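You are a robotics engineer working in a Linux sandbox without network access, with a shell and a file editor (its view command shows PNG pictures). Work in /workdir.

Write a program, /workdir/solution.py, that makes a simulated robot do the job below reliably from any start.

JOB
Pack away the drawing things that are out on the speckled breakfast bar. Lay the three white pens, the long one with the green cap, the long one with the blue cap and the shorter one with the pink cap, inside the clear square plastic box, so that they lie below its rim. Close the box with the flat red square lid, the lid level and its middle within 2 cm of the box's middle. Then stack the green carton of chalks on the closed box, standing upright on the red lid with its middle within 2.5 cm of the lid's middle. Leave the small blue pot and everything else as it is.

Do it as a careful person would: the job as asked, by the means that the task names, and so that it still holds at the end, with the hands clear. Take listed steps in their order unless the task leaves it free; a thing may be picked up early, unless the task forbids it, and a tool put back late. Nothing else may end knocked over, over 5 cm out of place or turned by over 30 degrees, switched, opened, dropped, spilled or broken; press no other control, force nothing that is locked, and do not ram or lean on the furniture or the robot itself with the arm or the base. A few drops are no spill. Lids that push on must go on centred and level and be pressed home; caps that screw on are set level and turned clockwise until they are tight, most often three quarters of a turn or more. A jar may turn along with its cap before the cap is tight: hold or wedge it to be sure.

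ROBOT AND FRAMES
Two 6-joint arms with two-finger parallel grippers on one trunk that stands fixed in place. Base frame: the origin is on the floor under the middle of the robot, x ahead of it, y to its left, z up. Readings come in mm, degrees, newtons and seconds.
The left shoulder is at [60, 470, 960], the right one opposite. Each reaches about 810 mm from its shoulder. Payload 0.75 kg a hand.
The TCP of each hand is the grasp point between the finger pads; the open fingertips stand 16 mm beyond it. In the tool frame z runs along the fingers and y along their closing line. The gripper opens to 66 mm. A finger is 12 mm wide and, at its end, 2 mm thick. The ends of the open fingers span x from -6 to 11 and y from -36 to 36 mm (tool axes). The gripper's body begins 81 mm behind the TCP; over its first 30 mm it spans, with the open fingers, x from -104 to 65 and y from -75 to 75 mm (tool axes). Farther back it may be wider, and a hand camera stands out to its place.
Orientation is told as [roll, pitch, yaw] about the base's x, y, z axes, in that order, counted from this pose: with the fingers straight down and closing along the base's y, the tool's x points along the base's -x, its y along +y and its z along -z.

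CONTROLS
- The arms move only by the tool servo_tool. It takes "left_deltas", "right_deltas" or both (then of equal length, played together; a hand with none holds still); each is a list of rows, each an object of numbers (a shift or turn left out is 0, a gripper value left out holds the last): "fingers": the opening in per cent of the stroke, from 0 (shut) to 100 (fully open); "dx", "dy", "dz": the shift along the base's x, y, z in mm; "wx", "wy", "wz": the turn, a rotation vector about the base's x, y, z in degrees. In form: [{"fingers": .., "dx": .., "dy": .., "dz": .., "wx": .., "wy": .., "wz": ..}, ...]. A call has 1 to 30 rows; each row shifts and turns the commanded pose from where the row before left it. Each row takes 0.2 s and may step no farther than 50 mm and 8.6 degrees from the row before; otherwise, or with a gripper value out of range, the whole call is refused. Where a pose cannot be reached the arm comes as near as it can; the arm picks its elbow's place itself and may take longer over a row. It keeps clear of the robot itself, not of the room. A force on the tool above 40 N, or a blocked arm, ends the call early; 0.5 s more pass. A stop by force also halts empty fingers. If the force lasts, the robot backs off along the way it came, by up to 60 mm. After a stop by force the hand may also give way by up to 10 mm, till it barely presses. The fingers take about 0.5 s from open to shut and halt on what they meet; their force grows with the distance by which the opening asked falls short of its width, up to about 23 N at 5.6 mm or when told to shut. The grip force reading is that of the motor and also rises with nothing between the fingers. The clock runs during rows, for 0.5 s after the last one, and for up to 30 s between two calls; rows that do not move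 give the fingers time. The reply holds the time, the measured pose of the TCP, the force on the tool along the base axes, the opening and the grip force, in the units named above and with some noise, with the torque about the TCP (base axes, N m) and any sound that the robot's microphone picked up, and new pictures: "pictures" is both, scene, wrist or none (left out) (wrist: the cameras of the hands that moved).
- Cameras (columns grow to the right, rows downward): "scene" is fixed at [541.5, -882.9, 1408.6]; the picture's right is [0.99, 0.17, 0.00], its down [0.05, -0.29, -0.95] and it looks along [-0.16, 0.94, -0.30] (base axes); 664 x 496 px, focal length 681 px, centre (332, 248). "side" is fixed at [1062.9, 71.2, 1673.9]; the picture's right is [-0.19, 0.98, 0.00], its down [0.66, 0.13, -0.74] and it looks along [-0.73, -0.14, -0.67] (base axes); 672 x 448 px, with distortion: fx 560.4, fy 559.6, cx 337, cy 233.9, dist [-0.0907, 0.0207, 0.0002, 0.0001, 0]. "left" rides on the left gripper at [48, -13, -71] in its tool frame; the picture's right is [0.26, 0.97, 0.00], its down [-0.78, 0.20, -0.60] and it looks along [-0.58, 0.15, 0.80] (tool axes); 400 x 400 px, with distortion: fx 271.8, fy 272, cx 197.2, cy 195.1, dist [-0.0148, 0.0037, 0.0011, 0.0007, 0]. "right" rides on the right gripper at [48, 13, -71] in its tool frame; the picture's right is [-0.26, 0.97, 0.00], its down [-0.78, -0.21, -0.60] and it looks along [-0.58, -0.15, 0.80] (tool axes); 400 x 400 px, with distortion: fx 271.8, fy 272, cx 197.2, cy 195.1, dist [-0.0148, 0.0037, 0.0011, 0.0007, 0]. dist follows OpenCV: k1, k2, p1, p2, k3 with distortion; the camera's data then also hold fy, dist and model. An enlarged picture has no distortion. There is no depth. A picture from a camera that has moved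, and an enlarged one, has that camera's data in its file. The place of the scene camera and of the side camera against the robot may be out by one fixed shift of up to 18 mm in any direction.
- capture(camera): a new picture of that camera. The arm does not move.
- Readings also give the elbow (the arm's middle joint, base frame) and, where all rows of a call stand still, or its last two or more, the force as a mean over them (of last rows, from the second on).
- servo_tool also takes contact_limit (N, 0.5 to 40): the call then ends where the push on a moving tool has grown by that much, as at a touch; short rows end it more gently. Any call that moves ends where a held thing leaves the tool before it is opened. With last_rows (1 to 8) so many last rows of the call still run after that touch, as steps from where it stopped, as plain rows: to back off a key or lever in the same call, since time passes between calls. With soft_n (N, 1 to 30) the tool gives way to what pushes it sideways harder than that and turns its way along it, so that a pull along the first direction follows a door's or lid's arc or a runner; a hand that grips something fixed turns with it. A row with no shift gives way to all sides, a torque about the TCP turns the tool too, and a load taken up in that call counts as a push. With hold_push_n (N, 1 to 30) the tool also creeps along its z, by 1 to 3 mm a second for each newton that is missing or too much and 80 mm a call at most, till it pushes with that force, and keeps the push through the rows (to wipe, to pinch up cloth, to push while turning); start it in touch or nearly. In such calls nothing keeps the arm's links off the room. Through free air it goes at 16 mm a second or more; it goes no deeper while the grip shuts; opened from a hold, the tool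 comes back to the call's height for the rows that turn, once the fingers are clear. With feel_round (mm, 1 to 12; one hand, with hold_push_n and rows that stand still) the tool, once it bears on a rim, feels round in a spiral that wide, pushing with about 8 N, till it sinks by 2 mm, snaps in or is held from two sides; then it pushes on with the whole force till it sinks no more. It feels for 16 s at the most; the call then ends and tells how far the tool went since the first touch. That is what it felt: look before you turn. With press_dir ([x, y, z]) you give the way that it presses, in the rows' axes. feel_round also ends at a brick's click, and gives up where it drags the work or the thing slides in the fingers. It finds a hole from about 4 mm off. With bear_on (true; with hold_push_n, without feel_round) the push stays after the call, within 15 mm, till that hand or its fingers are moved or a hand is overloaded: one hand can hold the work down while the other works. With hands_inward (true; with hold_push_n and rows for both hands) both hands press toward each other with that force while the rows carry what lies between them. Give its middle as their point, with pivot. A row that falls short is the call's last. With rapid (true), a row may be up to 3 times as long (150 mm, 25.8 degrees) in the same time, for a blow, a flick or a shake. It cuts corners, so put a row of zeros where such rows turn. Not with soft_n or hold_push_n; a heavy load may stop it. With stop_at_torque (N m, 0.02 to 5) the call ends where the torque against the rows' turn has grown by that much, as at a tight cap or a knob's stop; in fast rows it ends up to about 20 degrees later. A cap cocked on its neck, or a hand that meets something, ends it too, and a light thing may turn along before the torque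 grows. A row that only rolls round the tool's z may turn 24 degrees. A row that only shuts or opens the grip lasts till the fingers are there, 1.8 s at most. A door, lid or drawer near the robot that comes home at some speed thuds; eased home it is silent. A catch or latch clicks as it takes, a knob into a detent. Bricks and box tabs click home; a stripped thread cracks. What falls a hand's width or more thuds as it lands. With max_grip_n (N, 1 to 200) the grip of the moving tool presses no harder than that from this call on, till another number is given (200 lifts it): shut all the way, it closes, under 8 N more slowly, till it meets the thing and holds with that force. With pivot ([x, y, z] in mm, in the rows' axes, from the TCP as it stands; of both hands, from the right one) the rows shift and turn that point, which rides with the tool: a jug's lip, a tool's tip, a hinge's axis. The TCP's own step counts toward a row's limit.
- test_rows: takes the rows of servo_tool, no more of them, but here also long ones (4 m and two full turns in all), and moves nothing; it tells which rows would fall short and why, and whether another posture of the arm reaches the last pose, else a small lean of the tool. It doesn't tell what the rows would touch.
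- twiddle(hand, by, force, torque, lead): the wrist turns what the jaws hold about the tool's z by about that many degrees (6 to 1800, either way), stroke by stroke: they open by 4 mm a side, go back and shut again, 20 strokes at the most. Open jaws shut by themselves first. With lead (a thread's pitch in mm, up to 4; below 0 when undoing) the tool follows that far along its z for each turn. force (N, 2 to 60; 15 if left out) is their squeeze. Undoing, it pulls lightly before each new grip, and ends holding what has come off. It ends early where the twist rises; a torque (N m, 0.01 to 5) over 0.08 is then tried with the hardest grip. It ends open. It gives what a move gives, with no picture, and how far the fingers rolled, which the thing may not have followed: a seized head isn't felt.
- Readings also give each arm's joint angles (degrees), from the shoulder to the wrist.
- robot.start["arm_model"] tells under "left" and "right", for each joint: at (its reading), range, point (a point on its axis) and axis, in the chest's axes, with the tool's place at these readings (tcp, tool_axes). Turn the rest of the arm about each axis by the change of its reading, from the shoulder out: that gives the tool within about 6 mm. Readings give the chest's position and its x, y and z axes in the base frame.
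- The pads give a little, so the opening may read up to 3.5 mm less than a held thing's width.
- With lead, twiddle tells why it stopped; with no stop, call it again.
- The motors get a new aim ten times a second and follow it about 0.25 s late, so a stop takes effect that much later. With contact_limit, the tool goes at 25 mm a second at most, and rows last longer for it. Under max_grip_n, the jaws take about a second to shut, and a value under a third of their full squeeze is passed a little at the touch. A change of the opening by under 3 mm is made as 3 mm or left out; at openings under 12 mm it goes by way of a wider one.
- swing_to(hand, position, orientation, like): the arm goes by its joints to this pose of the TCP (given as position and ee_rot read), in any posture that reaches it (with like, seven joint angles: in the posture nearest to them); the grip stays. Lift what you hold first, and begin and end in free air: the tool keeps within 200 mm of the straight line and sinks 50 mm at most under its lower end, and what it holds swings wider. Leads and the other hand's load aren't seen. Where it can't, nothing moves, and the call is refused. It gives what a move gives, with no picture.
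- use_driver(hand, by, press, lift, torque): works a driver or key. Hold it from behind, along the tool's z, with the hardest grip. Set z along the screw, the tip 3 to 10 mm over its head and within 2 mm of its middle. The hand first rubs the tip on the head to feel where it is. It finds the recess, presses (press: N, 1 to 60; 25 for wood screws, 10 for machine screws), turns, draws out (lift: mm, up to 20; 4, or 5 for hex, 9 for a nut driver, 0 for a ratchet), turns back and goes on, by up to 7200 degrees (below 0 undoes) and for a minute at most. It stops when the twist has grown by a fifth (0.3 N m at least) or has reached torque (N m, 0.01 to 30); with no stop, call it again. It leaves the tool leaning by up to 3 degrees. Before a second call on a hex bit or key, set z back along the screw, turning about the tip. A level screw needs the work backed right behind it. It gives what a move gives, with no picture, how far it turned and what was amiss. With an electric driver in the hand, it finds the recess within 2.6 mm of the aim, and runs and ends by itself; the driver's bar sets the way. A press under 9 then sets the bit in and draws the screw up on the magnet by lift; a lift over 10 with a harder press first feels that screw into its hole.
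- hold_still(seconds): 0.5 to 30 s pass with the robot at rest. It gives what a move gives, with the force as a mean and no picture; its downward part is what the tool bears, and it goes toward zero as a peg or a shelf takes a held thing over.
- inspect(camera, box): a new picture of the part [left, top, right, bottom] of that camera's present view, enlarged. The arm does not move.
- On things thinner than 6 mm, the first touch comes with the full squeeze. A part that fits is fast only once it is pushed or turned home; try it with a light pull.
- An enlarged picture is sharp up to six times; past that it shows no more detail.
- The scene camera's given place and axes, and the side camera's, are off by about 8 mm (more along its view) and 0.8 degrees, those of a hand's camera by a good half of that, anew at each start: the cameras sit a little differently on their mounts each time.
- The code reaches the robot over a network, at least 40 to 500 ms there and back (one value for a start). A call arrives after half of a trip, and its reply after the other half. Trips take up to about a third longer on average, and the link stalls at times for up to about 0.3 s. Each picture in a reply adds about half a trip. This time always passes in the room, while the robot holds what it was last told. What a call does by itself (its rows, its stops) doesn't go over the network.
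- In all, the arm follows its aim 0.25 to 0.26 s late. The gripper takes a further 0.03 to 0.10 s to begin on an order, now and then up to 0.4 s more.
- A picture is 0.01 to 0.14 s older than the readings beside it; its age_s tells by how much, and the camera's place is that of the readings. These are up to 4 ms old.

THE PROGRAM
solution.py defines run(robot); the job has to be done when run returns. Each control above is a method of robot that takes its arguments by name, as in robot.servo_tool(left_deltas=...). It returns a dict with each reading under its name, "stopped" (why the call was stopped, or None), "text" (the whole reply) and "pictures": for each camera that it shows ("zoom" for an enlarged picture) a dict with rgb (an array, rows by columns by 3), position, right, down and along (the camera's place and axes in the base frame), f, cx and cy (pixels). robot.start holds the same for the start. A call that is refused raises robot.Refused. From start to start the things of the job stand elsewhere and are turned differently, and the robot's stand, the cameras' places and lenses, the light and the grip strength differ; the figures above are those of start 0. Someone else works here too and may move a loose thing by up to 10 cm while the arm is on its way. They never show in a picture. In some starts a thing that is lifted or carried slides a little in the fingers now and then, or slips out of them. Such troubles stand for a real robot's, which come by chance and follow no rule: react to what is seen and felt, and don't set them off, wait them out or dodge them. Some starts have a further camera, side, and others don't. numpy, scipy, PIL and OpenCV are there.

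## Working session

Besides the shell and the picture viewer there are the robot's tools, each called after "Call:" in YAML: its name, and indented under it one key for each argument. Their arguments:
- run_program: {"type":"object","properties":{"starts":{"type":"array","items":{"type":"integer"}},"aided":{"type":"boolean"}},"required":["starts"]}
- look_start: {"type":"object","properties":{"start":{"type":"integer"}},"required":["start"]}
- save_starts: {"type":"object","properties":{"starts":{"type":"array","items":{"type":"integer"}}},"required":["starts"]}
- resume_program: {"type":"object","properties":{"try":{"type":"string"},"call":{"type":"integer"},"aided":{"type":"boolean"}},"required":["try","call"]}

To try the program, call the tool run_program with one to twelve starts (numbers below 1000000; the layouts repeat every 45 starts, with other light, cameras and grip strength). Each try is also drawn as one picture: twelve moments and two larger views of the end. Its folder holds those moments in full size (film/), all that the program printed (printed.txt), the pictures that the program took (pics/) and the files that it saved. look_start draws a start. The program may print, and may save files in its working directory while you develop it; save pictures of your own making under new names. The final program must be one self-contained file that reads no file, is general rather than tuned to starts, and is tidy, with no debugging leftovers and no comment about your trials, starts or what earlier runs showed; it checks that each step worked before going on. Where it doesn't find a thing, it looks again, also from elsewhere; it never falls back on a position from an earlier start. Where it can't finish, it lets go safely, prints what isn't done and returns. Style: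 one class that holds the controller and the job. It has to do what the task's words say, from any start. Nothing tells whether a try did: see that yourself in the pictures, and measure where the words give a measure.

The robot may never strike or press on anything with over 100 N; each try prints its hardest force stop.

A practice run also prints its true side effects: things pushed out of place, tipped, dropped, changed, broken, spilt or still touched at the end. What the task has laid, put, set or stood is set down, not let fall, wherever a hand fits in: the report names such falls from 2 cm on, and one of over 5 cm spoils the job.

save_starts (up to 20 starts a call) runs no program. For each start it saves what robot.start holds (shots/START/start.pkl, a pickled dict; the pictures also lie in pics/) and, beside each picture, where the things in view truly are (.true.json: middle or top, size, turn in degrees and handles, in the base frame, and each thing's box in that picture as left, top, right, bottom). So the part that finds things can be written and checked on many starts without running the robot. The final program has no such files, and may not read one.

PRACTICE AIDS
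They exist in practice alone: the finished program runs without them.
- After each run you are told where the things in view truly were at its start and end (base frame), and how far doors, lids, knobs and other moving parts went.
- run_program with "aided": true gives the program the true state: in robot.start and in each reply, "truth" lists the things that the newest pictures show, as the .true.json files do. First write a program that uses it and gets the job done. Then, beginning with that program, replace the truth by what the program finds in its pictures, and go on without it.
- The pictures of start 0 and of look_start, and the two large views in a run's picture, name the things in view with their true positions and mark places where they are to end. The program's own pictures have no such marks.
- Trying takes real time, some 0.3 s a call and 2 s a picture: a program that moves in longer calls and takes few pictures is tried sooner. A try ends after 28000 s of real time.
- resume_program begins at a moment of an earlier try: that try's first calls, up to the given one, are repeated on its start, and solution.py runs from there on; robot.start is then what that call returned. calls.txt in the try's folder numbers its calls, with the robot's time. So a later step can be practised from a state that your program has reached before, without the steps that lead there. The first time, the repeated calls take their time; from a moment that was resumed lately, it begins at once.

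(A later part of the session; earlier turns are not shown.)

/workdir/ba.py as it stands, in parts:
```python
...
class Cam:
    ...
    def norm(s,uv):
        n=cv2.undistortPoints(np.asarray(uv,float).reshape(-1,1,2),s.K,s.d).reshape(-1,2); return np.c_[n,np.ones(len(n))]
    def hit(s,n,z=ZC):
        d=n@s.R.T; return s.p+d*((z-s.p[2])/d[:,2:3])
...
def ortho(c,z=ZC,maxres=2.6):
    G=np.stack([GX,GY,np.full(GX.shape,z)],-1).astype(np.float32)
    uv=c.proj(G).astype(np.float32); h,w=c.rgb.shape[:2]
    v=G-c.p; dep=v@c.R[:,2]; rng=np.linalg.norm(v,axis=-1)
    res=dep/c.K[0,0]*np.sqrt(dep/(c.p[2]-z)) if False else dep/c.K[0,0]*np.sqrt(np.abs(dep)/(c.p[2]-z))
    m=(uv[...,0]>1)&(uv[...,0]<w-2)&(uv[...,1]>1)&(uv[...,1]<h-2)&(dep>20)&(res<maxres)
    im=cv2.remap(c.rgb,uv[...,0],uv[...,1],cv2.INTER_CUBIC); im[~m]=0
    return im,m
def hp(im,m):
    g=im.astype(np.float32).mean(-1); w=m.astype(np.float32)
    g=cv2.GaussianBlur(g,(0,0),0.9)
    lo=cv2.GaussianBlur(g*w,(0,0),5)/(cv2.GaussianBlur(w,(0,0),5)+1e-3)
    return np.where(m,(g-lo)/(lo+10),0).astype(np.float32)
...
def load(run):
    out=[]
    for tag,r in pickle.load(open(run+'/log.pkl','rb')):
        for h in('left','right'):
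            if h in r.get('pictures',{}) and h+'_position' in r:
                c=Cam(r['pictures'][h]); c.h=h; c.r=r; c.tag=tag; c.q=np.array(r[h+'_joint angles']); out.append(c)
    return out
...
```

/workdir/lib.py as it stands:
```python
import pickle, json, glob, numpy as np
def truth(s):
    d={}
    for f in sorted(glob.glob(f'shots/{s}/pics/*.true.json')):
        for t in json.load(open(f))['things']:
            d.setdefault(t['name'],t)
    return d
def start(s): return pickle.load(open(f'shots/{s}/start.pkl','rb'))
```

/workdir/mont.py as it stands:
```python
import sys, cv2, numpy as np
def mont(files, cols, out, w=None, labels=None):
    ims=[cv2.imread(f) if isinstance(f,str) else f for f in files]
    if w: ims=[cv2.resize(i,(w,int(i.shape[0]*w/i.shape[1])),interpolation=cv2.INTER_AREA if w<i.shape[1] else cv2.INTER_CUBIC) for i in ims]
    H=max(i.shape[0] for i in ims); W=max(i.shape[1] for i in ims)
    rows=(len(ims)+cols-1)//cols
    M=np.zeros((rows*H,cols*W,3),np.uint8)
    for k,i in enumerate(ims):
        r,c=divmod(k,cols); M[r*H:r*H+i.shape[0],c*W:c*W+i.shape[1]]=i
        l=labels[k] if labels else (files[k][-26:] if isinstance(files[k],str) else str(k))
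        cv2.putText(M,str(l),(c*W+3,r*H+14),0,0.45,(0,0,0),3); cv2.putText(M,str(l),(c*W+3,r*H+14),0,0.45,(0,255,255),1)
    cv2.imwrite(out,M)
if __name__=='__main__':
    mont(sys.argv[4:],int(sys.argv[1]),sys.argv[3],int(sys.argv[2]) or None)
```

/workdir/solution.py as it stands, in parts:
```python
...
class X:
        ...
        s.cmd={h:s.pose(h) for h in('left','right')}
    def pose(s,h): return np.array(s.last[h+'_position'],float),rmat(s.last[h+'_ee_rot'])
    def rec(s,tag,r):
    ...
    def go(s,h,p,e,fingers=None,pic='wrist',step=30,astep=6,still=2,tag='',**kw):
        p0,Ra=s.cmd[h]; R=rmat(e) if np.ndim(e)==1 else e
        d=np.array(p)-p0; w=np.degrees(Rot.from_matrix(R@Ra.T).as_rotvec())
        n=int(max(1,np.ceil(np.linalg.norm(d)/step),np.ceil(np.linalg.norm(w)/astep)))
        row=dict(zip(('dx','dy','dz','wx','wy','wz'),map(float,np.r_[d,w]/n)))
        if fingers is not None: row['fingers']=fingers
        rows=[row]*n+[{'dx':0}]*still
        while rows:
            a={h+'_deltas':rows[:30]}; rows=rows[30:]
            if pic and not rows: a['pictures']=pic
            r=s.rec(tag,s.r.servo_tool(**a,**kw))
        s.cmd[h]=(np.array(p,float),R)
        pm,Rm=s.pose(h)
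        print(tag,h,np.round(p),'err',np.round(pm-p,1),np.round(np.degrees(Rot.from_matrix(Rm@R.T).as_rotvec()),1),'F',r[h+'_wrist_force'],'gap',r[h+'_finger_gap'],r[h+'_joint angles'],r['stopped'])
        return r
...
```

View /workdir/v/a.png

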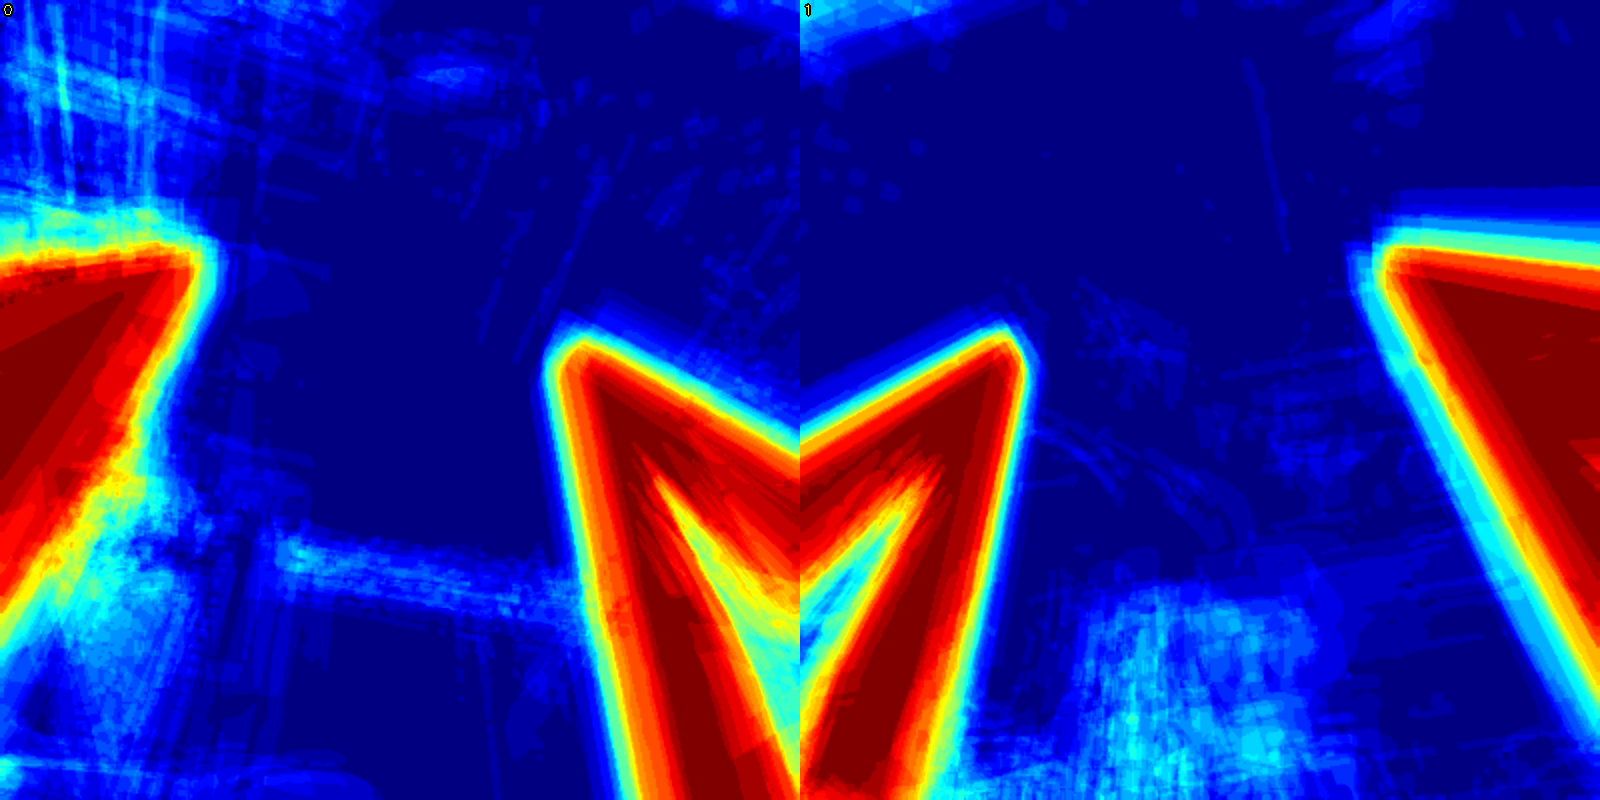

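```bash
cd /workdir; python3 -c "
from lib import *
from ba import *
np.set_printoptions(precision=0,suppress=True)
def ray(c,u): return c.p,(c.norm([u])@c.R.T)[0]
def tri(*rs):
    A=0;b=0
    for p,d in rs:
        d=d/np.linalg.norm(d);M=np.eye(3)-np.outer(d,d);A=A+M;b=b+M@p
    return np.linalg.solve(A,b)
S=lambda s,n: Cam(start(s)['pictures'][n])
k=664/480;k2=672/480
print('pole foot',tri(ray(S(0,'side'),(401,158)),ray(S(2,'scene'),((1294-960)*k,222*k)),ray(S(3,'scene'),((1723-1440)*k,210*k)),ray(S(5,'side'),((788-480)*k2,(495-320)*k2))))
print('pole head',tri(ray(S(2,'scene'),((1291-960)*k,52*k)),ray(S(4,'side'),(388*k2,(398-320)*k2)),ray(S(9,'side'),(432*k2,(680-640)*k2))))
c=S(0,'side'); print(c.hit(c.norm([(140,203),(667,277),(200,131),(620,175),(150,222)]),833))
cs=pickle.load(open('runs/003_start0/cams.pkl','rb'))
num=0;den=0;rgb=0
for c in cs:
    if c.nm<5 or c.r[c.h+'_finger_gap']<15: continue
    im,m=ortho(c); ok=cv2.erode((m&(cv2.blur(im.max(-1),(3,3))>85)).astype(np.uint8),np.ones((5,5)))>0
    num=num+hp(im,ok)*ok; den=den+ok; rgb=rgb+im*ok[...,None].astype(float)
g=(num/np.maximum(den,1)).astype(np.float32); cv2.imwrite('v/a.png',(rgb/np.maximum(den,1)[...,None])[:600,450:1250,::-1])
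t=g[330:390,1000:1060]; r=cv2.matchTemplate(g,t,cv2.TM_CCOEFF_NORMED)
for i in range(5):
    _,v,_,l=cv2.minMaxLoc(r); print(round(v,2),l); cv2.circle(r,l,10,0,-1)
"
```

```text
pole foot [-196.    4.  832.]
pole head [-165.    2. 1531.]
[[ 126. -594.  833.]
 [ 148.  610.  833.]
 [-211. -571.  833.]
 [-219.  576.  833.]
 [ 187. -539.  833.]]
1.0 (1000, 330)
0.99 (208, 276)
0.99 (96, 356)
0.92 (80, 361)
0.92 (80, 386)[ WARN:0@4.555] global loadsave.cpp:1063 imwrite_ Unsupported depth image for selected encoder is fallbacked to CV_8U.
```

View /workdir/v/a.png

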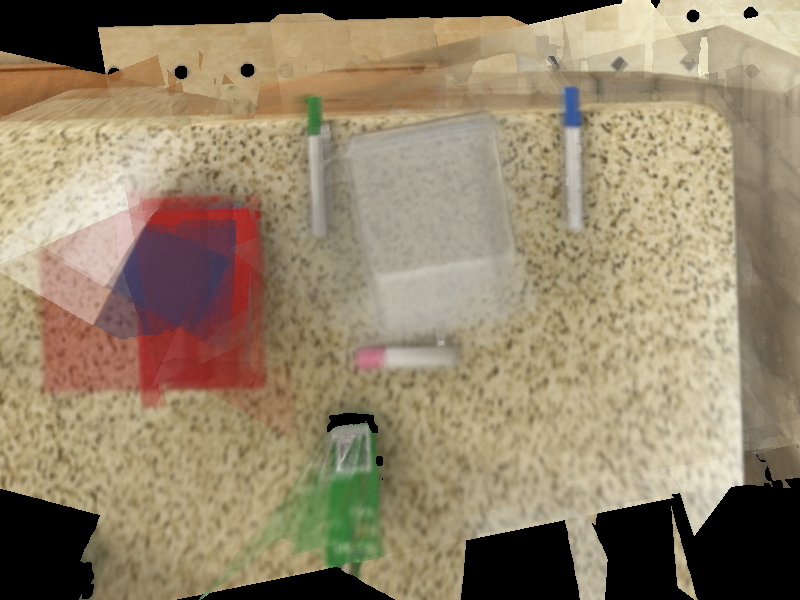

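```bash
cd /workdir
mkdir -p src; cat > src/a_head.py <<'E'
"""Pack three pens into a clear box, close it with its lid and stand a carton on top.

The arms' readings are off by degrees, so every hand picture is placed against a map of the
bar's speckles. That calibrates the arms and gives the places of all things in one frame, in
which the bar's top lies at z = BAR. Lengths are in mm, angles in degrees, poses 4 x 4 matrices.
"""
from types import SimpleNamespace as Record

import cv2
import numpy as np
from scipy.spatial.transform import Rotation

HANDS = ("left", "right")
MIRROR = {"left": -1.0, "right": 1.0}
OTHER = {"left": "right", "right": "left"}
UP = np.array([0.0, 0.0, 1.0])
TOOL_DOWN = np.diag([-1.0, 1.0, -1.0])
TOOL_IN_FLANGE = np.array([[0.0, 0.0, 1.0], [0.0, 1.0, 0.0], [-1.0, 0.0, 0.0]])
UPPER_ARM, ELBOW_OFFSET, FOREARM, WRIST = 300.0, 59.55, 300.0, 199.7
JOINT_LOW = np.array([-160.0, -70.0, 24.0, -168.0, 14.0, -168.0])
JOINT_HIGH = np.array([160.0, 64.0, 166.0, 168.0, 120.0, 168.0])
JOINT_COST = np.array([1.0, 1.0, 0.8, 0.5, 0.6, 0.35])
STROKE, TIP = 66.0, 16.0
FINGER_MIDDLE = 2.5

BAR = 910.0
MAP_ORIGIN, MAP_SHAPE = np.array([150.0, -700.0]), (800, 1300)
PATCH = 13

PENS = {"green": (135.0, 13.0, 38.0), "blue": (135.0, 13.0, 38.0), "pink": (96.0, 14.0, 27.0)}
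BOX, BOX_HEIGHT, BOX_WALL, BOX_CORNER = 150.0, 70.0, 3.0, 12.0
LID, PLATE, PLUG, PLUG_DEPTH = 156.0, 7.5, 136.0, 5.5
POT, POT_HEIGHT = 100.0, 50.0
CARTON = np.array([90.0, 40.0, 180.0])


class Trouble(Exception):
    """A step cannot go on as it was planned."""


def about(axis, angle):
    """Rotations about a coordinate axis (0, 1 or 2) by any array of angles."""
    a = np.radians(np.asarray(angle, float))
    i, j = (axis + 1) % 3, (axis + 2) % 3
    m = np.zeros(a.shape + (3, 3))
    m[..., axis, axis] = 1.0
    m[..., i, i] = m[..., j, j] = np.cos(a)
    m[..., j, i] = np.sin(a)
    m[..., i, j] = -np.sin(a)
    return m


def turn(vector):
    return Rotation.from_rotvec(np.radians(vector)).as_matrix()


def turn_of(matrix):
    flat = Rotation.from_matrix(matrix.reshape(-1, 3, 3)).as_rotvec(degrees=True)
    return flat.reshape(matrix.shape[:-1])


def pose(position=(0.0, 0.0, 0.0), rotation=np.eye(3)):
    position, rotation = np.asarray(position, float), np.asarray(rotation, float)
    t = np.zeros(np.broadcast_shapes(position.shape[:-1], rotation.shape[:-2]) + (4, 4))
    t[..., :3, :3], t[..., :3, 3], t[..., 3, 3] = rotation, position, 1.0
    return t


def moved(t, shift, spin=None):
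    """The pose shifted, and turned about its own origin, along the base's axes."""
    rotation = t[..., :3, :3] if spin is None else turn(spin) @ t[..., :3, :3]
    return pose(t[..., :3, 3] + shift, rotation)


def offset(a, b):
    """The shift and the turn that take pose a to pose b, as six numbers."""
    spin = turn_of(b[..., :3, :3] @ np.swapaxes(a[..., :3, :3], -1, -2))
    return np.concatenate([b[..., :3, 3] - a[..., :3, 3], spin], -1)


def carry(t, points):
    """Points given in the frame of t, in the frame that t is given in."""
    return points @ np.swapaxes(t[..., :3, :3], -1, -2) + t[..., None, :3, 3]


def grid(*axes):
    return np.stack(np.meshgrid(*axes, indexing="ij"), -1).reshape(-1, len(axes)).astype(float)


def unit(v):
    return v / np.linalg.norm(v, axis=-1, keepdims=True)


def heading(angle):
    return about(2, angle)[..., 0]


def yaw_of(t):
    return np.degrees(np.arctan2(t[..., 1, 0], t[..., 0, 0]))


def wrap(angle, period):
    return (angle + period / 2) % period - period / 2


def blur(image, sigma):
    return cv2.GaussianBlur(image, (0, 0), sigma)


def shrink(mask, size):
    return cv2.erode(mask.astype(np.uint8), np.ones((size, size), np.uint8)) > 0


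class Packer:
    """The controller of both arms and the job."""

    def __init__(self, robot):
        self.robot = robot
        self.reading = dict(robot.start)
        self.random = np.random.default_rng(1)
        self.shoulder, self.command, self.mount, self.arm_error = {}, {}, {}, {}
        self.lag, self.drift, self.held = {}, {}, {}
        for hand in HANDS:
            joint = robot.start["arm_model"][hand]["point"][1]
            self.shoulder[hand] = np.add(robot.start["chest position"], joint)
            self.command[hand] = self.read_pose(hand)
            self.mount[hand] = np.linalg.inv(self.command[hand]) @ self.camera_pose(
                robot.start["pictures"][hand])
            self.arm_error[hand] = np.zeros(21)
            self.lag[hand] = np.array([[-0.2, -1.0, 0.0, -0.15, -0.15, -0.15],
                                       [0.2, 0.65, 0.9, 0.25, 0.2, 0.15]])
            self.drift[hand] = None
            self.held[hand] = None
        self.given_mount = {hand: self.mount[hand].copy() for hand in HANDS}
        self.bar_shift = 0.0
        self.edge = 250.0
        self.map = None
        self.things = {}

E
cat > src/b_kin.py <<'E'
    # ------------------------------------------------------------------ kinematics

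    def chain(self, hand, q):
        """The tool's pose as read, and a point on and the axis of every joint."""
        q, m = np.asarray(q, float), MIRROR[hand]
        waist = about(2, m * q[..., 0])
        upper = waist @ about(1, q[..., 1])
        fore = upper @ about(1, q[..., 2] - 90)
        bent = fore @ about(0, m * q[..., 3]) @ about(1, q[..., 4])
        flange = bent @ about(0, m * q[..., 5])
        elbow = self.shoulder[hand] + upper @ [ELBOW_OFFSET, 0, UPPER_ARM]
        wrist = elbow + FOREARM * fore[..., 0]
        shoulder = np.broadcast_to(self.shoulder[hand], elbow.shape)
        points = np.stack([shoulder, shoulder, elbow, wrist, wrist, wrist], -2)
        axes = np.stack([m * waist[..., 2], upper[..., 1], fore[..., 1], m * fore[..., 0],
                         bent[..., 1], m * flange[..., 0]], -2)
        return pose(wrist + WRIST * flange[..., 0], flange @ TOOL_IN_FLANGE), points, axes

    def inverse(self, hand, t):
        """Joint angles with the wrist bent forward; out of reach, the elbow comes out below 0."""
        m, upper = MIRROR[hand], np.hypot(UPPER_ARM, ELBOW_OFFSET)
        w = t[..., :3, 3] - WRIST * t[..., :3, 2] - self.shoulder[hand]
        far = np.linalg.norm(w, axis=-1)
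        azimuth = np.degrees(np.arctan2(w[..., 1], w[..., 0]))
        rise = np.degrees(np.arcsin(w[..., 2] / far))
        above, below = (np.degrees(np.arccos(np.clip((a * a + far * far - b * b) / (2 * a * far), -1, 1)))
                        for a, b in ((upper, FOREARM), (FOREARM, upper)))
        shoulder = np.degrees(np.arctan2(UPPER_ARM, ELBOW_OFFSET)) - rise - above
        elbow = 90 - shoulder - rise + below
        fore = about(2, azimuth) @ about(1, shoulder + elbow - 90)
        r = np.swapaxes(fore, -1, -2) @ t[..., :3, :3] @ TOOL_IN_FLANGE.T
        wrist = np.degrees([np.arctan2(r[..., 1, 0], -r[..., 2, 0]), np.arccos(np.clip(r[..., 0, 0], -1, 1)),
                            np.arctan2(r[..., 0, 1], r[..., 0, 2])])
        elbow = np.where(far < upper + FOREARM, elbow, -1.0)
        return np.stack([m * azimuth, shoulder, elbow, m * wrist[0], wrist[1], m * wrist[2]], -1)

    def joint_error(self, hand, q, error):
        """How far the joints truly are from their readings: an offset, and sag under weight."""
        t, points, axes = self.chain(hand, q)
        elbow, wrist = points[..., 2, :], points[..., 3, :]
        links = ((0.3 * points[..., 0, :] + 0.7 * elbow, 0.8, 2), ((elbow + wrist) / 2, 0.75, 3),
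                 (wrist + 80 * t[..., :3, 2] - 10 * t[..., :3, 0], 0.75, 6))
        torque = np.zeros(np.shape(q))
        for centre, mass, n in links:
            moment = np.cross(centre[..., None, :] - points[..., :n, :], -9.81e-3 * mass * UP)
            torque[..., :n] += np.sum(moment * axes[..., :n, :], -1)
        return error[:6] + error[6:12] * torque

    def camera_in_flange(self, hand, error):
        return moved(self.given_mount[hand], error[15:18], error[18:21])

    def model_camera(self, hand, q, error):
        flange = self.chain(hand, q + self.joint_error(hand, q, error))[0]
        return moved(flange, error[12:15] + self.bar_shift * UP) @ self.camera_in_flange(hand, error)

    def local_drift(self, hand, q):
        """What the hand's last picture added to the arm model; it fades away from there."""
        if self.drift[hand] is None:
            return np.zeros(np.shape(q))
        at, drift = self.drift[hand]
        return drift * np.exp(-np.sum(((q - at) * JOINT_COST / 35) ** 2, -1))[..., None]

    def tool_at(self, hand, q):
        """Where the fingers truly are at these joint readings."""
        tool = self.model_camera(hand, q, self.arm_error[hand]) @ np.linalg.inv(self.mount[hand])
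        drift = self.local_drift(hand, q)
        return moved(tool, drift[..., :3], drift[..., 3:])

    def joints_for(self, hand, tool):
        """The joint readings at which the fingers truly are at this pose."""
        error = self.arm_error[hand]
        to_flange = self.mount[hand] @ np.linalg.inv(self.camera_in_flange(hand, error))
        q = self.inverse(hand, tool) - error[:6]
        for _ in range(2):
            drift = self.local_drift(hand, q)
            flange = moved(tool, -drift[..., :3], -drift[..., 3:]) @ to_flange
            true = self.inverse(hand, moved(flange, -error[12:15] - self.bar_shift * UP))
            q = true - self.joint_error(hand, q, error)
        return q

    @staticmethod
    def leeway(q):
        """Degrees left to the nearest end of the joints' working ranges."""
        return np.minimum(q - JOINT_LOW, JOINT_HIGH - q).min(-1)

    def read_pose(self, hand):
        rotation = Rotation.from_euler("xyz", self.reading[hand + "_ee_rot"], degrees=True).as_matrix()
        return pose(self.reading[hand + "_position"], rotation @ TOOL_DOWN)

    def joints(self, hand):
        coarse = np.delete(np.array(self.reading[hand + "_joint angles"], float), 2)
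        fine = self.inverse(hand, self.read_pose(hand))
        return fine if np.abs(fine - coarse).max() < 0.6 else coarse

    def tool(self, hand):
        return self.tool_at(hand, self.joints(hand))

    def gap(self, hand):
        return float(self.reading[hand + "_finger_gap"])

    # ------------------------------------------------------------------ clearance

    @staticmethod
    def finger_points(gap, side, depths):
        """Points round one finger at these depths (0 is its tip, 1 its widest part)."""
        s, across, outer = grid(depths, [0, 0.5, 1], [0, 1]).T
        x = (-4 - 19 * s) * (1 - across) + (9 + 22 * s) * across
        return np.c_[x, side * (gap / 2 + outer * (2 + 28 * s)), TIP - 71 * s]

    def hand_points(self, hand, gap):
        """Balls (x, y, z, radius) in the tool's frame that cover the hand."""
        fingers = np.vstack([self.finger_points(gap, side, np.linspace(0, 1, 8)) for side in (-1, 1)])
        parts = [(fingers, (TIP - fingers[:, 2]) / 40),
                 (grid([-22, 0, 22], [-gap / 2 - 30, gap / 2 + 30], [-68]), 2),
                 (grid([-17, 17], np.linspace(-70, 70, 9), [-87, -100]), 8),
                 (np.array([[53, 14 * MIRROR[hand], -76], [35, 14 * MIRROR[hand], -82]]), 16),
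                 (grid([-93, -70], [-11, 11], [-103, -122]), 18),
                 (grid([-35, 0], [0], [-125, -160]), 36)]
        return np.vstack([np.c_[points, np.broadcast_to(radius, len(points))] for points, radius in parts])

    def solids(self):
        """Name -> pose and half sizes of the blocks that the arms keep out of."""
        blocks = {"bar": (pose([self.edge + 600, 0, BAR - 300]), [600, 1500, 300]),
                  "stand": (pose([-40, 0, 735]), [190, 650, 100]),
                  "mast": (pose([-195, 0, 1200]), [45, 45, 400])}
        for name, thing in self.things.items():
            if not any(held and held.name == name for held in self.held.values()):
                blocks[name] = (thing.pose, thing.half)
        return blocks

    @staticmethod
    def block_distance(points, t, half):
        d = np.abs((points - t[:3, 3]) @ t[:3, :3]) - half
        return np.sqrt(np.sum(np.maximum(d, 0) ** 2, -1)) + np.minimum(d.max(-1), 0)

    @staticmethod
    def rod_distance(points, a, b):
        along, rel = (b - a)[..., None, :], points - a[..., None, :]
        s = np.clip(np.sum(rel * along, -1) / np.sum(along * along, -1), 0, 1)
        return np.linalg.norm(rel - s[..., None] * along, axis=-1)

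    def rods(self, hand):
        """Ends and radius of the rods that cover an arm as it stands."""
        q, t = self.joints(hand), self.tool(hand)
        points = self.chain(hand, q)[1]
        ends = carry(t, np.array([[0, -60, -85], [0, 60, -85], [0, 0, -110], [-85, 0, -112],
                                  [0, 0, -70], [0, 0, -15], [50, 0, -76.0]]))
        return [(points[0] - 100 * UP, points[0], 80), (points[0], points[2], 65), (points[2], points[3], 45),
                (points[3], ends[2], 45), (ends[0], ends[1], 36), (ends[2], ends[3], 38),
                (ends[4], ends[5], self.gap(hand) / 2 + 15), (ends[2], ends[6], 22)]

    def clearance(self, hand, q, gap=None, skip=(), low=False, load=True, alone=False):
        """The least distance of the arm and its load from everything else, per row of joints.

        With low, the fingertips may come down to the bar and into the box.
        """
        q = np.atleast_2d(q)
        tool, joints = self.tool_at(hand, q), self.chain(hand, q)[1]
        balls = self.hand_points(hand, self.gap(hand) if gap is None else gap)
        if load and self.held[hand]:
            held = self.held[hand]
            points = carry(held.pose, grid(*(np.linspace(-h, h, 2 + int(h / 14)) for h in held.half)))
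            balls = np.vstack([balls, np.c_[points, np.zeros(len(points))]])
        own = carry(tool, balls[:, :3])
        shoulder, elbow, wrist = joints[:, 0], joints[:, 2], joints[:, 3]
        to_self = np.minimum.reduce([self.rod_distance(own, shoulder - 90 * UP, shoulder - 60 * UP) - 85,
                                     self.rod_distance(own, shoulder, elbow) - 45])
        to_forearm = self.rod_distance(own, elbow, 0.3 * elbow + 0.7 * wrist) - 22
        least = (np.minimum(to_self, 3 * to_forearm - 2 * balls[:, 3]) - balls[:, 3]).min(-1)
        s = np.linspace(0, 1, 7)[:, None]
        links = [elbow[:, None] * (1 - s) + end[:, None] * s for end in (wrist, (shoulder + elbow) / 2)]
        points = np.concatenate([own] + links, 1).astype(np.float32)
        radius = np.r_[balls[:, 3], np.full(2 * len(s), 42.0)]
        for name, (t, half) in self.solids().items():
            if name in skip:
                continue
            d = self.block_distance(points, t, half) - radius
            if name == "bar" and low:
                d[:, :len(balls)] += 30 * (balls[:, 2] > -25)
            least = np.minimum(least, d.min(-1))
        if not alone:
            for a, b, size in self.rods(OTHER[hand]):
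                least = np.minimum(least, (self.rod_distance(points, a, b) - size - radius).min(-1))
        return least

    # ------------------------------------------------------------------ motion

    def call(self, control, **arguments):
        try:
            reply = getattr(self.robot, control)(**arguments)
        except self.robot.Refused as refusal:
            raise Trouble(f"{control} was refused: {refusal}") from refusal
        self.reading.update(reply)
        return reply

    def send(self, hand, poses, **options):
        """Command a list of poses, one a row; False where the arm stopped or fell short."""
        for first in range(0, len(poses), 30):
            part = np.array([self.command[hand], *poses[first:first + 30]])
            rows = [dict(zip(("dx", "dy", "dz", "wx", "wy", "wz"), map(float, step)))
                    for step in offset(part[:-1], part[1:])]
            reply = self.call("servo_tool", **{hand + "_deltas": rows}, **options)
            self.command[hand] = part[-1]
            if reply["stopped"] or "out of reach" in reply["text"]:
                self.command[hand] = self.read_pose(hand)
                return False
        return True

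    def follow(self, hand, path, step=30.0, trim=False):
        """Go through joint readings, leading each joint by what its friction holds back."""
        path = np.vstack([self.joints(hand), path])
        fine = np.vstack([np.linspace(a, b, 8, endpoint=False) for a, b in zip(path, path[1:])] + [path[-1]])
        tools = self.chain(hand, fine)[0]
        moves = offset(tools[:-1], tools[1:])
        effort = np.maximum.reduce([np.linalg.norm(moves[:, :3], axis=1) / step,
                                    np.linalg.norm(moves[:, 3:], axis=1) / min(6.5, step / 3.5),
                                    np.abs(np.diff(fine, axis=0)).max(1) / 7]) + 1e-9
        total = np.r_[0, np.cumsum(effort)]
        rows = int(np.ceil(total[-1]))
        ease = [0.4, 0.7] if rows > 3 else []
        marks = np.cumsum([0, *ease, *np.ones(rows - len(ease) // 2), *ease[::-1]])
        qs = np.stack([np.interp(marks * total[-1] / marks[-1], total, joint) for joint in fine.T], -1)
        lag = np.clip(qs[0] - self.inverse(hand, self.command[hand]), -3, 3)
        rising, falling = self.lag[hand]
        if trim:
            rising, falling = np.minimum(rising, lag), np.maximum(falling, lag)
        aims = []
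        for a, b in zip(qs, qs[1:]):
            most = np.minimum(5 * np.abs(b - a), 1.7)
            lag = lag + np.clip(np.where(b > a, rising, falling) - lag, -most, most)
            aims.append(b - lag)
        poses, last = [], self.command[hand]
        for t in self.chain(hand, np.array(aims))[0]:
            move = offset(last, t)
            n = int(max(np.linalg.norm(move[:3]) / 48, np.linalg.norm(move[3:]) / 8.3)) + 1
            poses += [moved(last, move[:3] * k / n, move[3:] * k / n) for k in range(1, n + 1)]
            last = t
        if not self.send(hand, poses + [last]):
            raise Trouble(f"the {hand} arm was stopped on its way")
        if len(qs) > 4:
            seen, run = self.joints(hand) - aims[-1], qs[-1] - qs[-4]
            for row, went in zip(self.lag[hand], (run > 0.8, run < -0.8)):
                row[went] += 0.3 * np.clip(seen - row, -0.6, 0.6)[went]

    def settle(self, hand, tool, within=1.2, tries=6):
        """Trim the joints till the fingers are at this pose; returns the distance that is left."""
        for attempt in range(tries + 1):
            miss = offset(self.tool(hand), tool)
            left = max(np.linalg.norm(miss[:3]), 1.3 * np.linalg.norm(miss[3:]))
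            if left < within * (1 + 0.1 * attempt) or attempt == tries:
                return left
            self.follow(hand, self.joints_for(hand, tool), step=10, trim=True)

    def line(self, hand, start, end, spacing=12.0):
        """Joint readings along a straight move of the tool."""
        move = offset(start, end)
        n = int(max(np.linalg.norm(move[:3]), 3 * np.linalg.norm(move[3:])) / spacing) + 1
        s = np.linspace(0, 1, n + 1)[1:, None]
        return self.joints_for(hand, moved(start, s * move[:3], s * move[3:]))

    def slide(self, hand, tool, step=15.0):
        """Move the tool straight to a pose."""
        path = self.line(hand, self.tool(hand), tool)
        jumps = np.abs(np.diff(np.vstack([self.joints(hand), path]), axis=0))
        if self.leeway(path).min() < -5 or jumps.max() > 40:
            raise Trouble(f"the {hand} arm cannot move straight to there")
        self.follow(hand, path, step)

    def route(self, hand, goal, margin, gap=None):
        """Corners of a free way through joint space, or None."""
        start = self.joints(hand)
        ends = np.minimum(self.clearance(hand, [start, goal], gap), margin)
        tips = self.tool_at(hand, np.array([start, goal]))

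        def free(corners):
            for a, b in zip(corners, corners[1:]):
                q = np.linspace(a, b, int(np.abs((b - a) * JOINT_COST).max() / 2.5) + 2)
                away = np.linalg.norm(self.tool_at(hand, q)[:, None, :3, 3] - tips[:, :3, 3], axis=-1)
                need = np.minimum(margin, (ends - 2 + 0.15 * away).min(-1))
                if np.any(self.clearance(hand, q, gap) < need):
                    return False
            return True

        if free([start, goal]):
            return [goal]
        shifts = self.random.uniform([-130, -60, 0], [20, 60, 190], (150, 1, 3))
        shifts[:60, :, :2] *= 0.15
        share = self.random.uniform(0, 0.4, (150, 2, 1)) * [[1], [-1]] + [[0], [1]]
        share[::3] = [[0], [1]]
        base = start + share * (goal - start)
        vias = self.joints_for(hand, moved(self.tool_at(hand, base.reshape(-1, 6)),
                                           np.repeat(shifts, 2, 1).reshape(-1, 3))).reshape(-1, 2, 6)
        vias = np.clip(vias, np.minimum(JOINT_LOW + 2, base), np.maximum(JOINT_HIGH - 2, base))
        home = self.rest_joints(hand)
        vias = np.concatenate([vias, [[(1 - a) * start + a * home, (1 - b) * goal + b * home]
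                                      for a, b in grid([0.3, 0.6, 1], [0.3, 0.6, 1])]])
        vias = vias[self.clearance(hand, vias.reshape(-1, 6), gap).reshape(-1, 2).min(-1) > margin]
        ways = [np.array([start, *via, goal]) for via in vias]
        ways.sort(key=lambda way: np.linalg.norm(np.diff(way, axis=0) * JOINT_COST, axis=1).sum())
        return next((way[1:] for way in ways if free(way)), None)

    def travel(self, hand, goal, margin=22.0, step=35.0):
        way = self.route(hand, goal, margin)
        if way is None:
            way = self.route(hand, goal, margin / 2)
        if way is None:
            raise Trouble(f"the {hand} arm has no free way")
        self.follow(hand, way, step)

    def rest_joints(self, hand):
        return np.array([25.0, -38.0, 102.0, 0.0, 105.0, 0.0])

    def rest(self, hand):
        if np.abs(self.joints(hand) - self.rest_joints(hand)).max() > 5:
            self.travel(hand, self.rest_joints(hand))

    def set_gap(self, hand, gap, force=None):
        options = {} if force is None else {"max_grip_n": force}
        rows = [{"fingers": float(np.clip(100 * gap / STROKE, 0, 100))}, {"dx": 0.0}]
        self.call("servo_tool", **{hand + "_deltas": rows}, **options)

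E
cat > src/c_map.py <<'E'
    # ------------------------------------------------------------------ pictures and the map

    @staticmethod
    def camera_pose(picture):
        axes = np.array([picture["right"], picture["down"], picture["along"]], float).T
        return pose(picture["position"], Rotation.from_matrix(axes).as_matrix())

    def make_view(self, hand, picture):
        """A hand's picture without distortion, placed by the arm model."""
        lens = np.array([[picture["f"], 0, picture["cx"]], [0, picture.get("fy", picture["f"]), picture["cy"]],
                         [0, 0, 1]], float)
        rgb = np.ascontiguousarray(picture["rgb"], np.uint8)
        if "dist" in picture:
            maps = cv2.initUndistortRectifyMap(lens, np.array(picture["dist"], float), None, lens,
                                               rgb.shape[1::-1], cv2.CV_32FC1)
            rgb = cv2.remap(rgb, *maps, cv2.INTER_CUBIC, borderMode=cv2.BORDER_REPLICATE)
        view = Record(hand=hand, rgb=rgb, lens=lens, q=self.joints(hand), gap=self.gap(hand), placed=False)
        view.pose = self.tool_at(hand, view.q) @ self.mount[hand]
        view.open = self.open_part(view)
        return view

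    def open_part(self, view):
        """Where the picture is not covered by its own fingers."""
        covered = np.zeros(view.rgb.shape[:2], np.uint8)
        eye = Record(pose=self.mount[view.hand], lens=view.lens)
        for side in (-1, 1):
            pixels = self.project(eye, self.finger_points(view.gap, side, [0, 0.5, 0.9]))
            cv2.fillConvexPoly(covered, cv2.convexHull(np.int32(np.clip(pixels, -3000, 3000))), 1)
        return shrink(covered == 0, 7)

    @staticmethod
    def project(view, points):
        c = (points - view.pose[:3, 3]) @ view.pose[:3, :3]
        return (c @ view.lens.T)[..., :2] / np.maximum(c[..., 2:], 1.0)

    @staticmethod
    def pixel_rates(view, points):
        """How the points' pixels change with a shift of the points (n x 2 x 3)."""
        c = (points - view.pose[:3, 3]) @ view.pose[:3, :3]
        rates = view.lens[:2, :2] @ (np.eye(2, 3) - c[:, :2, None] / c[:, 2:, None] * UP) / c[:, 2:, None]
        return rates @ view.pose[:3, :3].T

    @staticmethod
    def pose_rates(rates, points, origin):
        """Rates against a shift of points, widened by those against a turn about an origin."""
        return np.concatenate([rates, np.radians(np.cross((points - origin)[:, None], rates))], -1)

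    @staticmethod
    def cast(view, pixels, height=BAR):
        """Where the rays through these pixels meet a level plane."""
        rays = np.c_[pixels, np.ones(len(pixels))] @ np.linalg.inv(view.lens).T @ view.pose[:3, :3].T
        return view.pose[:3, 3] + rays * (height - view.pose[2, 3]) / np.minimum(rays[:, 2:], -1e-3)

    @staticmethod
    def map_points(cells, height=BAR):
        return np.c_[cells + MAP_ORIGIN, np.full(len(cells), height)]

    def from_above(self, view, image, height=BAR):
        """An image of the view's size, laid onto the map's grid at this height."""
        plane = np.c_[[0, 1, 0], [1, 0, 0], np.r_[MAP_ORIGIN, height] - view.pose[:3, 3]]
        return cv2.warpPerspective(image, view.lens @ view.pose[:3, :3].T @ plane, MAP_SHAPE[::-1],
                                   flags=cv2.INTER_LINEAR | cv2.WARP_INVERSE_MAP)

    def sharpness(self, view, height=BAR):
        """Per pixel, how many pixels cover a mm of a level plane there; 0 where it isn't seen."""
        rows, columns = np.indices(view.rgb.shape[:2], np.float32)
        down = -view.pose[2, :3] @ np.linalg.inv(view.lens)
        dip = np.maximum(down[0] * columns + down[1] * rows + down[2], 0)
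        return (view.lens[0, 0] * dip ** 1.5 / max(view.pose[2, 3] - height, 1.0)).astype(np.float32)

    def speckles(self, view):
        """The view's fine pattern on the map's grid, and how far to trust it in each cell."""
        grey = view.rgb.astype(np.float32).mean(-1)
        usable = shrink(view.open & (blur(grey, 2.5) > 45), 5)
        usable[:2], usable[-2:], usable[:, :2], usable[:, -2:] = False, False, False, False
        trust = self.from_above(view, self.sharpness(view) * usable)
        seen = shrink(trust > 0.36, 5).astype(np.float32)
        grey = blur(self.from_above(view, grey), 0.9)
        mean = blur(grey * seen, 4) / (blur(seen, 4) + 1e-3)
        pattern = np.clip((grey - mean) / (mean + 10), -0.3, 0.3) * seen
        lively = shrink(cv2.blur(np.abs(pattern), (11, 11)) > 0.018, 7)
        return Record(pattern=pattern, trust=np.minimum(trust, 1.3) * seen * lively)

    def match(self, a, b, radius, most=70):
        """Cells of pattern a and the cells of pattern b that show the same speckles."""
        both = shrink((a.trust > 0) & (b.trust > 0), 2 * PATCH - 7)
        rim = PATCH + radius + 1
        cells = rim + np.argwhere(both[rim:-rim:5, rim:-rim:5]) * 5
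        if len(cells) < 30:
            return np.zeros((0, 2)), np.zeros((0, 2))
        spacing = max(10.0, np.sqrt(25 * len(cells) / most) * 1.15)
        cells = self.random.permutation(cells)
        cells = cells[np.unique(cells // spacing, axis=0, return_index=True)[1]]
        pairs = []
        for r, c in cells:
            patch = a.pattern[r - PATCH:r + PATCH + 1, c - PATCH:c + PATCH + 1]
            score = cv2.matchTemplate(b.pattern[r - rim:r + rim + 1, c - rim:c + rim + 1] + self.grain(rim),
                                      patch, cv2.TM_CCOEFF_NORMED)
            _, best, _, (j, i) = cv2.minMaxLoc(score)
            if best > 0.5 and 0 < min(i, j) and max(i, j) < len(score) - 1:
                sides = score[[i - 1, i + 1], j], score[i, [j - 1, j + 1]]
                part = [(high - low) / (4 * best - 2 * low - 2 * high + 1e-9) for low, high in sides]
                pairs.append([r, c, r + i - radius - 1 + part[0], c + j - radius - 1 + part[1]])
        pairs = np.array(pairs, float).reshape(-1, 4)
        if len(pairs) >= 10:
            good = cv2.findHomography(pairs[:, :2], pairs[:, 2:], cv2.RANSAC, 1.2 + radius / 40)[1]
            if good is not None and good.sum() >= 10:
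                pairs = pairs[good[:, 0] > 0]
                return pairs[:, :2], pairs[:, 2:]
        return np.zeros((0, 2)), np.zeros((0, 2))

    @staticmethod
    def grain(rim):
        """A faint checkerboard, which keeps blank stretches from matching everything."""
        return (np.indices((2 * rim + 1,) * 2).sum(0) % 2 * 0.004).astype(np.float32)

    def tie_views(self, views, radius, same_hand=False):
        """Pixels of pairs of views that show the same spots of the bar."""
        patterns = [self.speckles(view) for view in views]
        coarse = np.array([p.trust[::10, ::10].ravel() > 0 for p in patterns], float)
        shared, pairs = coarse @ coarse.T, set()
        for i, view in enumerate(views):
            for hand in [view.hand] if same_hand else HANDS:
                near = [j for j in np.argsort(-shared[i]) if j != i and views[j].hand == hand]
                pairs |= {(min(i, j), max(i, j)) for j in near[:3]}
        ties = []
        for i, j in sorted(pairs):
            a, b = self.match(patterns[i], patterns[j], radius, 50)
            if len(a):
                ties.append((i, j, self.project(views[i], self.map_points(a)),
                             self.project(views[j], self.map_points(b))))
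        return ties

    def adjust(self, views, ties):
        """Fit the views' poses and the arms' errors together to the tied pixels."""
        n = 6 * len(views)
        spread = np.r_[[2.5] * 6, 0.01, 0.12, 0.15, 0.8, 0.8, 0.3, [2.0] * 3, [6.0] * 3, [1.0] * 3]
        spread = np.r_[spread, spread, 15.0]
        for _ in range(8):
            normal, pull = np.zeros((n + 43, n + 43)), np.zeros(n + 43)

            def add(columns, rates, miss):
                normal[np.ix_(columns, columns)] += rates.T @ rates
                pull[columns] -= rates.T @ miss

            add(n + np.arange(43), np.diag(1 / spread),
                np.r_[self.arm_error["left"], self.arm_error["right"], self.bar_shift] / spread)
            for i, j, here, there in ties:
                a, b = views[i], views[j]
                spots = self.cast(a, here)
                rays, rates = spots - a.pose[:3, 3], self.pixel_rates(b, spots)
                sliding = rates @ (np.eye(3) - rays[:, :, None] / rays[:, 2:, None] * UP)
                rates = np.concatenate([self.pose_rates(sliding, spots, a.pose[:3, 3]),
                                        -self.pose_rates(rates, spots, b.pose[:3, 3])], -1)
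                miss = self.project(b, spots) - there
                size = np.linalg.norm(miss, axis=1, keepdims=True)
                weight = 1 / np.sqrt(0.3 + 0.6 * size * np.minimum(1, size / (np.median(size) + 0.1)) ** 2)
                add(np.r_[6 * i:6 * i + 6, 6 * j:6 * j + 6], (rates * weight[..., None]).reshape(-1, 12),
                    (miss * weight).ravel())
            for k, hand in enumerate(HANDS):
                own = [i for i, view in enumerate(views) if view.hand == hand]
                q, error = np.array([views[i].q for i in own]), self.arm_error[hand]
                model = self.model_camera(hand, q, error)
                rates = np.stack([offset(model, self.model_camera(hand, q, error + 0.01 * e)) / 0.01
                                  for e in np.eye(21)], -1)
                for i, t, rate in zip(own, model, rates):
                    miss = offset(t, views[i].pose)
                    weight = 1 / np.array([0.7] * 3 + [0.14] * 3)
                    weight /= np.sqrt(max(1.0, np.linalg.norm(miss * weight) / 6))
                    add(np.r_[6 * i:6 * i + 6, n + 21 * k:n + 21 * k + 21, n + 42],
                        np.c_[np.eye(6), -rate, -rate[:, 14]] * weight[:, None], miss * weight)
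            step = np.linalg.solve(normal, pull)
            for view, change in zip(views, step[:n].reshape(-1, 6)):
                view.pose = moved(view.pose, change[:3], change[3:])
            self.arm_error["left"] += step[n:n + 21]
            self.arm_error["right"] += step[n + 21:n + 42]
            self.bar_shift += step[-1]

    def build_map(self, views):
        """Calibrate both arms on these views and merge them into the map of the bar."""
        for radius, same_hand in ((45, True), (45, False), (5, False)):
            ties = self.tie_views(views, radius, same_hand)
            self.adjust(views, ties)
        total = weight = np.zeros(MAP_SHAPE, np.float32)
        for i, view in enumerate(views):
            view.placed = sum(len(tie[2]) for tie in ties if i in tie[:2]) >= 30
            if view.placed:
                seen = self.speckles(view)
                total, weight = total + seen.pattern * seen.trust ** 3, weight + seen.trust ** 3
        self.map = Record(pattern=total / (weight + 1e-4), trust=weight)

    def place_view(self, view):
        """Correct a view's pose against the map; says whether that worked."""
        expected, prior = view.pose, np.diag(1 / np.array([3.0] * 3 + [0.6] * 3) ** 2)
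        for radius in (24, 4):
            here, there = self.match(self.speckles(view), self.map, radius)
            if len(here) == 0:
                view.pose = expected
                return False
            pixels, spots = self.project(view, self.map_points(here)), self.map_points(there)
            for _ in range(5):
                rates = -self.pose_rates(self.pixel_rates(view, spots), spots, view.pose[:3, 3])
                miss = self.project(view, spots) - pixels
                scale = np.linalg.norm(rates[:, :, :3], axis=(1, 2))[:, None]
                weight = 1 / np.sqrt(0.3 + (0.3 * scale) ** 2 + 0.3 * np.linalg.norm(miss, axis=1, keepdims=True))
                rates, miss = (rates * weight[..., None]).reshape(-1, 6), (miss * weight).ravel()
                step = np.linalg.solve(rates.T @ rates + prior,
                                       -rates.T @ miss - prior @ offset(expected, view.pose))
                view.pose = moved(view.pose, step[:3], step[3:])
        view.matches = len(here)
        return True

    def snap(self, hand):
        """Take a hand's picture and, with the map, learn from it where the hand truly is."""
        view = self.make_view(hand, self.call("capture", camera=hand)["pictures"][hand])
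        if self.map is not None and self.place_view(view):
            view.placed = True
            to_tool = np.linalg.inv(self.mount[hand])
            model = self.model_camera(hand, view.q, self.arm_error[hand])
            self.drift[hand] = (view.q, offset(model @ to_tool, view.pose @ to_tool))
        return view

    def viewpoints(self, hand, target, distances, rises):
        """Joints of free poses in which the hand's camera looks at a point between its fingers."""
        far, rise, azimuth, roll = grid(distances, rises, np.arange(0, 360, 24), np.arange(0, 360, 30)).T
        axes = about(2, azimuth + 7 * rise) @ about(1, 90 + rise) @ about(2, roll)
        aim = unit(np.array([0.0, -0.08, 1.0]))
        tools = pose(target - far[:, None] * (axes @ aim), axes) @ np.linalg.inv(self.mount[hand])
        q = self.joints_for(hand, tools)
        q = q[(self.leeway(q) > 4) & (np.abs(q[:, 3]) < 75)]
        return q[self.clearance(hand, q, STROKE) > 25] if len(q) else q

E
cat > src/z_tail.py <<'E'

def run(robot):
    Packer(robot).run()
E
cat > dev1.py <<'E'

import pickle, time
class Dev(Packer):
    def __init__(s, robot):
        super().__init__(robot); s.log=[('start',{},robot.start)]
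    def call(s, control, **a):
        r=super().call(control,**a); s.log.append((control,a,r))
        ex=[l for l in r['text'].split('\n') if ' hand ' in l]
        if ex or r.get('stopped'): print('!!',ex,r.get('stopped'))
        return r
    def follow(s,hand,path,*a,**k):
        super().follow(hand,path,*a,**k); q=np.atleast_2d(path)[-1]
        print('follow',hand,q,s.joints(hand)-q,offset(s.tool_at(hand,q),s.tool(hand))[:3])
    def run(s):
        np.set_printoptions(precision=1,suppress=True,linewidth=200)
        T=pickle.loads(bytes.fromhex(TRUTH))[tuple(s.robot.start['pictures']['scene']['position'])]
        lid=np.array(T['food box lid']['centre']); mid=np.array([lid[0]+10,lid[1]+210,BAR])
        s.things={'low':Record(pose=pose([700,0,1000]),half=np.array([450,900,100])),'far':Record(pose=pose([830,0,1200]),half=np.array([300,900,500])),
                  'side':Record(pose=pose([650,-780,1200]),half=np.array([300,380,300]))}
        try:
            for hand in sorted(HANDS,key=lambda h:abs(s.reading[h+'_position'][1])):
                s.rest(OTHER[hand]); used=[]
                for k,(dx,dy) in enumerate([(0,0),(0,-170),(140,-100),(160,60),(0,150),(-50,0),(60,0),(0,-100)]):
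                    q=s.viewpoints(hand,mid+[dx,dy,0],[300,350,400],[40,55,70,85])
                    if not len(q): print('none',hand,k); continue
                    cost=np.linalg.norm((q-s.joints(hand))*JOINT_COST,axis=1)*0.4
                    cam=s.tool_at(hand,q)@s.mount[hand]; cost=cost+60*(1+cam[:,2,2])
                    if used: cost-=np.minimum(np.linalg.norm((q[:,None]-np.array(used))*JOINT_COST,axis=2).min(1),45)
                    s.travel(hand,q[cost.argmin()]); used.append(s.joints(hand)); s.snap(hand)
                for g in (40,20):
                    s.set_gap(hand,g); s.snap(hand)
                s.set_gap(hand,66)
                t=s.tool(hand); s.settle(hand,moved(t,[-8,5,4]))
        finally: pickle.dump(s.log,open('log.pkl','wb'))
def run(robot): Dev(robot).run()
E
cat > build.sh <<'E'
#!/bin/bash
# usage: build.sh [devfile]
cd /workdir; cat src/*.py > main.py; cp main.py solution.py
if [ -n "$1" ]; then cat $1 >> solution.py; fi
python3 -m py_compile solution.py
E
chmod +x build.sh; python3 -c "
from lib import *
d={tuple(float(v) for v in start(s)['pictures']['scene']['position']):{'food box lid':truth(s)['food box lid']} for s in range(30)}
open('dev1.py','a').write('TRUTH=%r\n'%pickle.dumps(d).hex())
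"; ./build.sh dev1.py; python3 -c "
from main import *
from lib import *
class R: start=start(0)
p=Packer(R); np.set_printoptions(precision=2,suppress=True)
for h in HANDS:
    print(p.joints(h), p.tool(h)[:3,3], p.joints_for(h,p.tool(h)), p.clearance(h,p.joints(h)), p.tool_at(h,p.rest_joints(h))[:3,3],p.clearance(h,p.rest_joints(h)))
    print(len(p.viewpoints(h,np.array([450,160,910.]),[300,350,400],[40,55,70,85])))
"
```

```text
[ 48.98  -0.15  67.95   0.04 112.76  48.99] [ 279.5  217.3 1173.6] [ 48.98  -0.15  67.95   0.04 112.76  48.99] [75.4] [ 214.05  397.97 1168.35] [91.4]
625
[ -0.06 -19.31  90.71   0.11 108.9    0.27] [ 300.3 -470.1 1158.6] [ -0.06 -19.31  90.71   0.11 108.9    0.27] [83.4] [ 214.05 -398.37 1168.35] [91.4]
124
```

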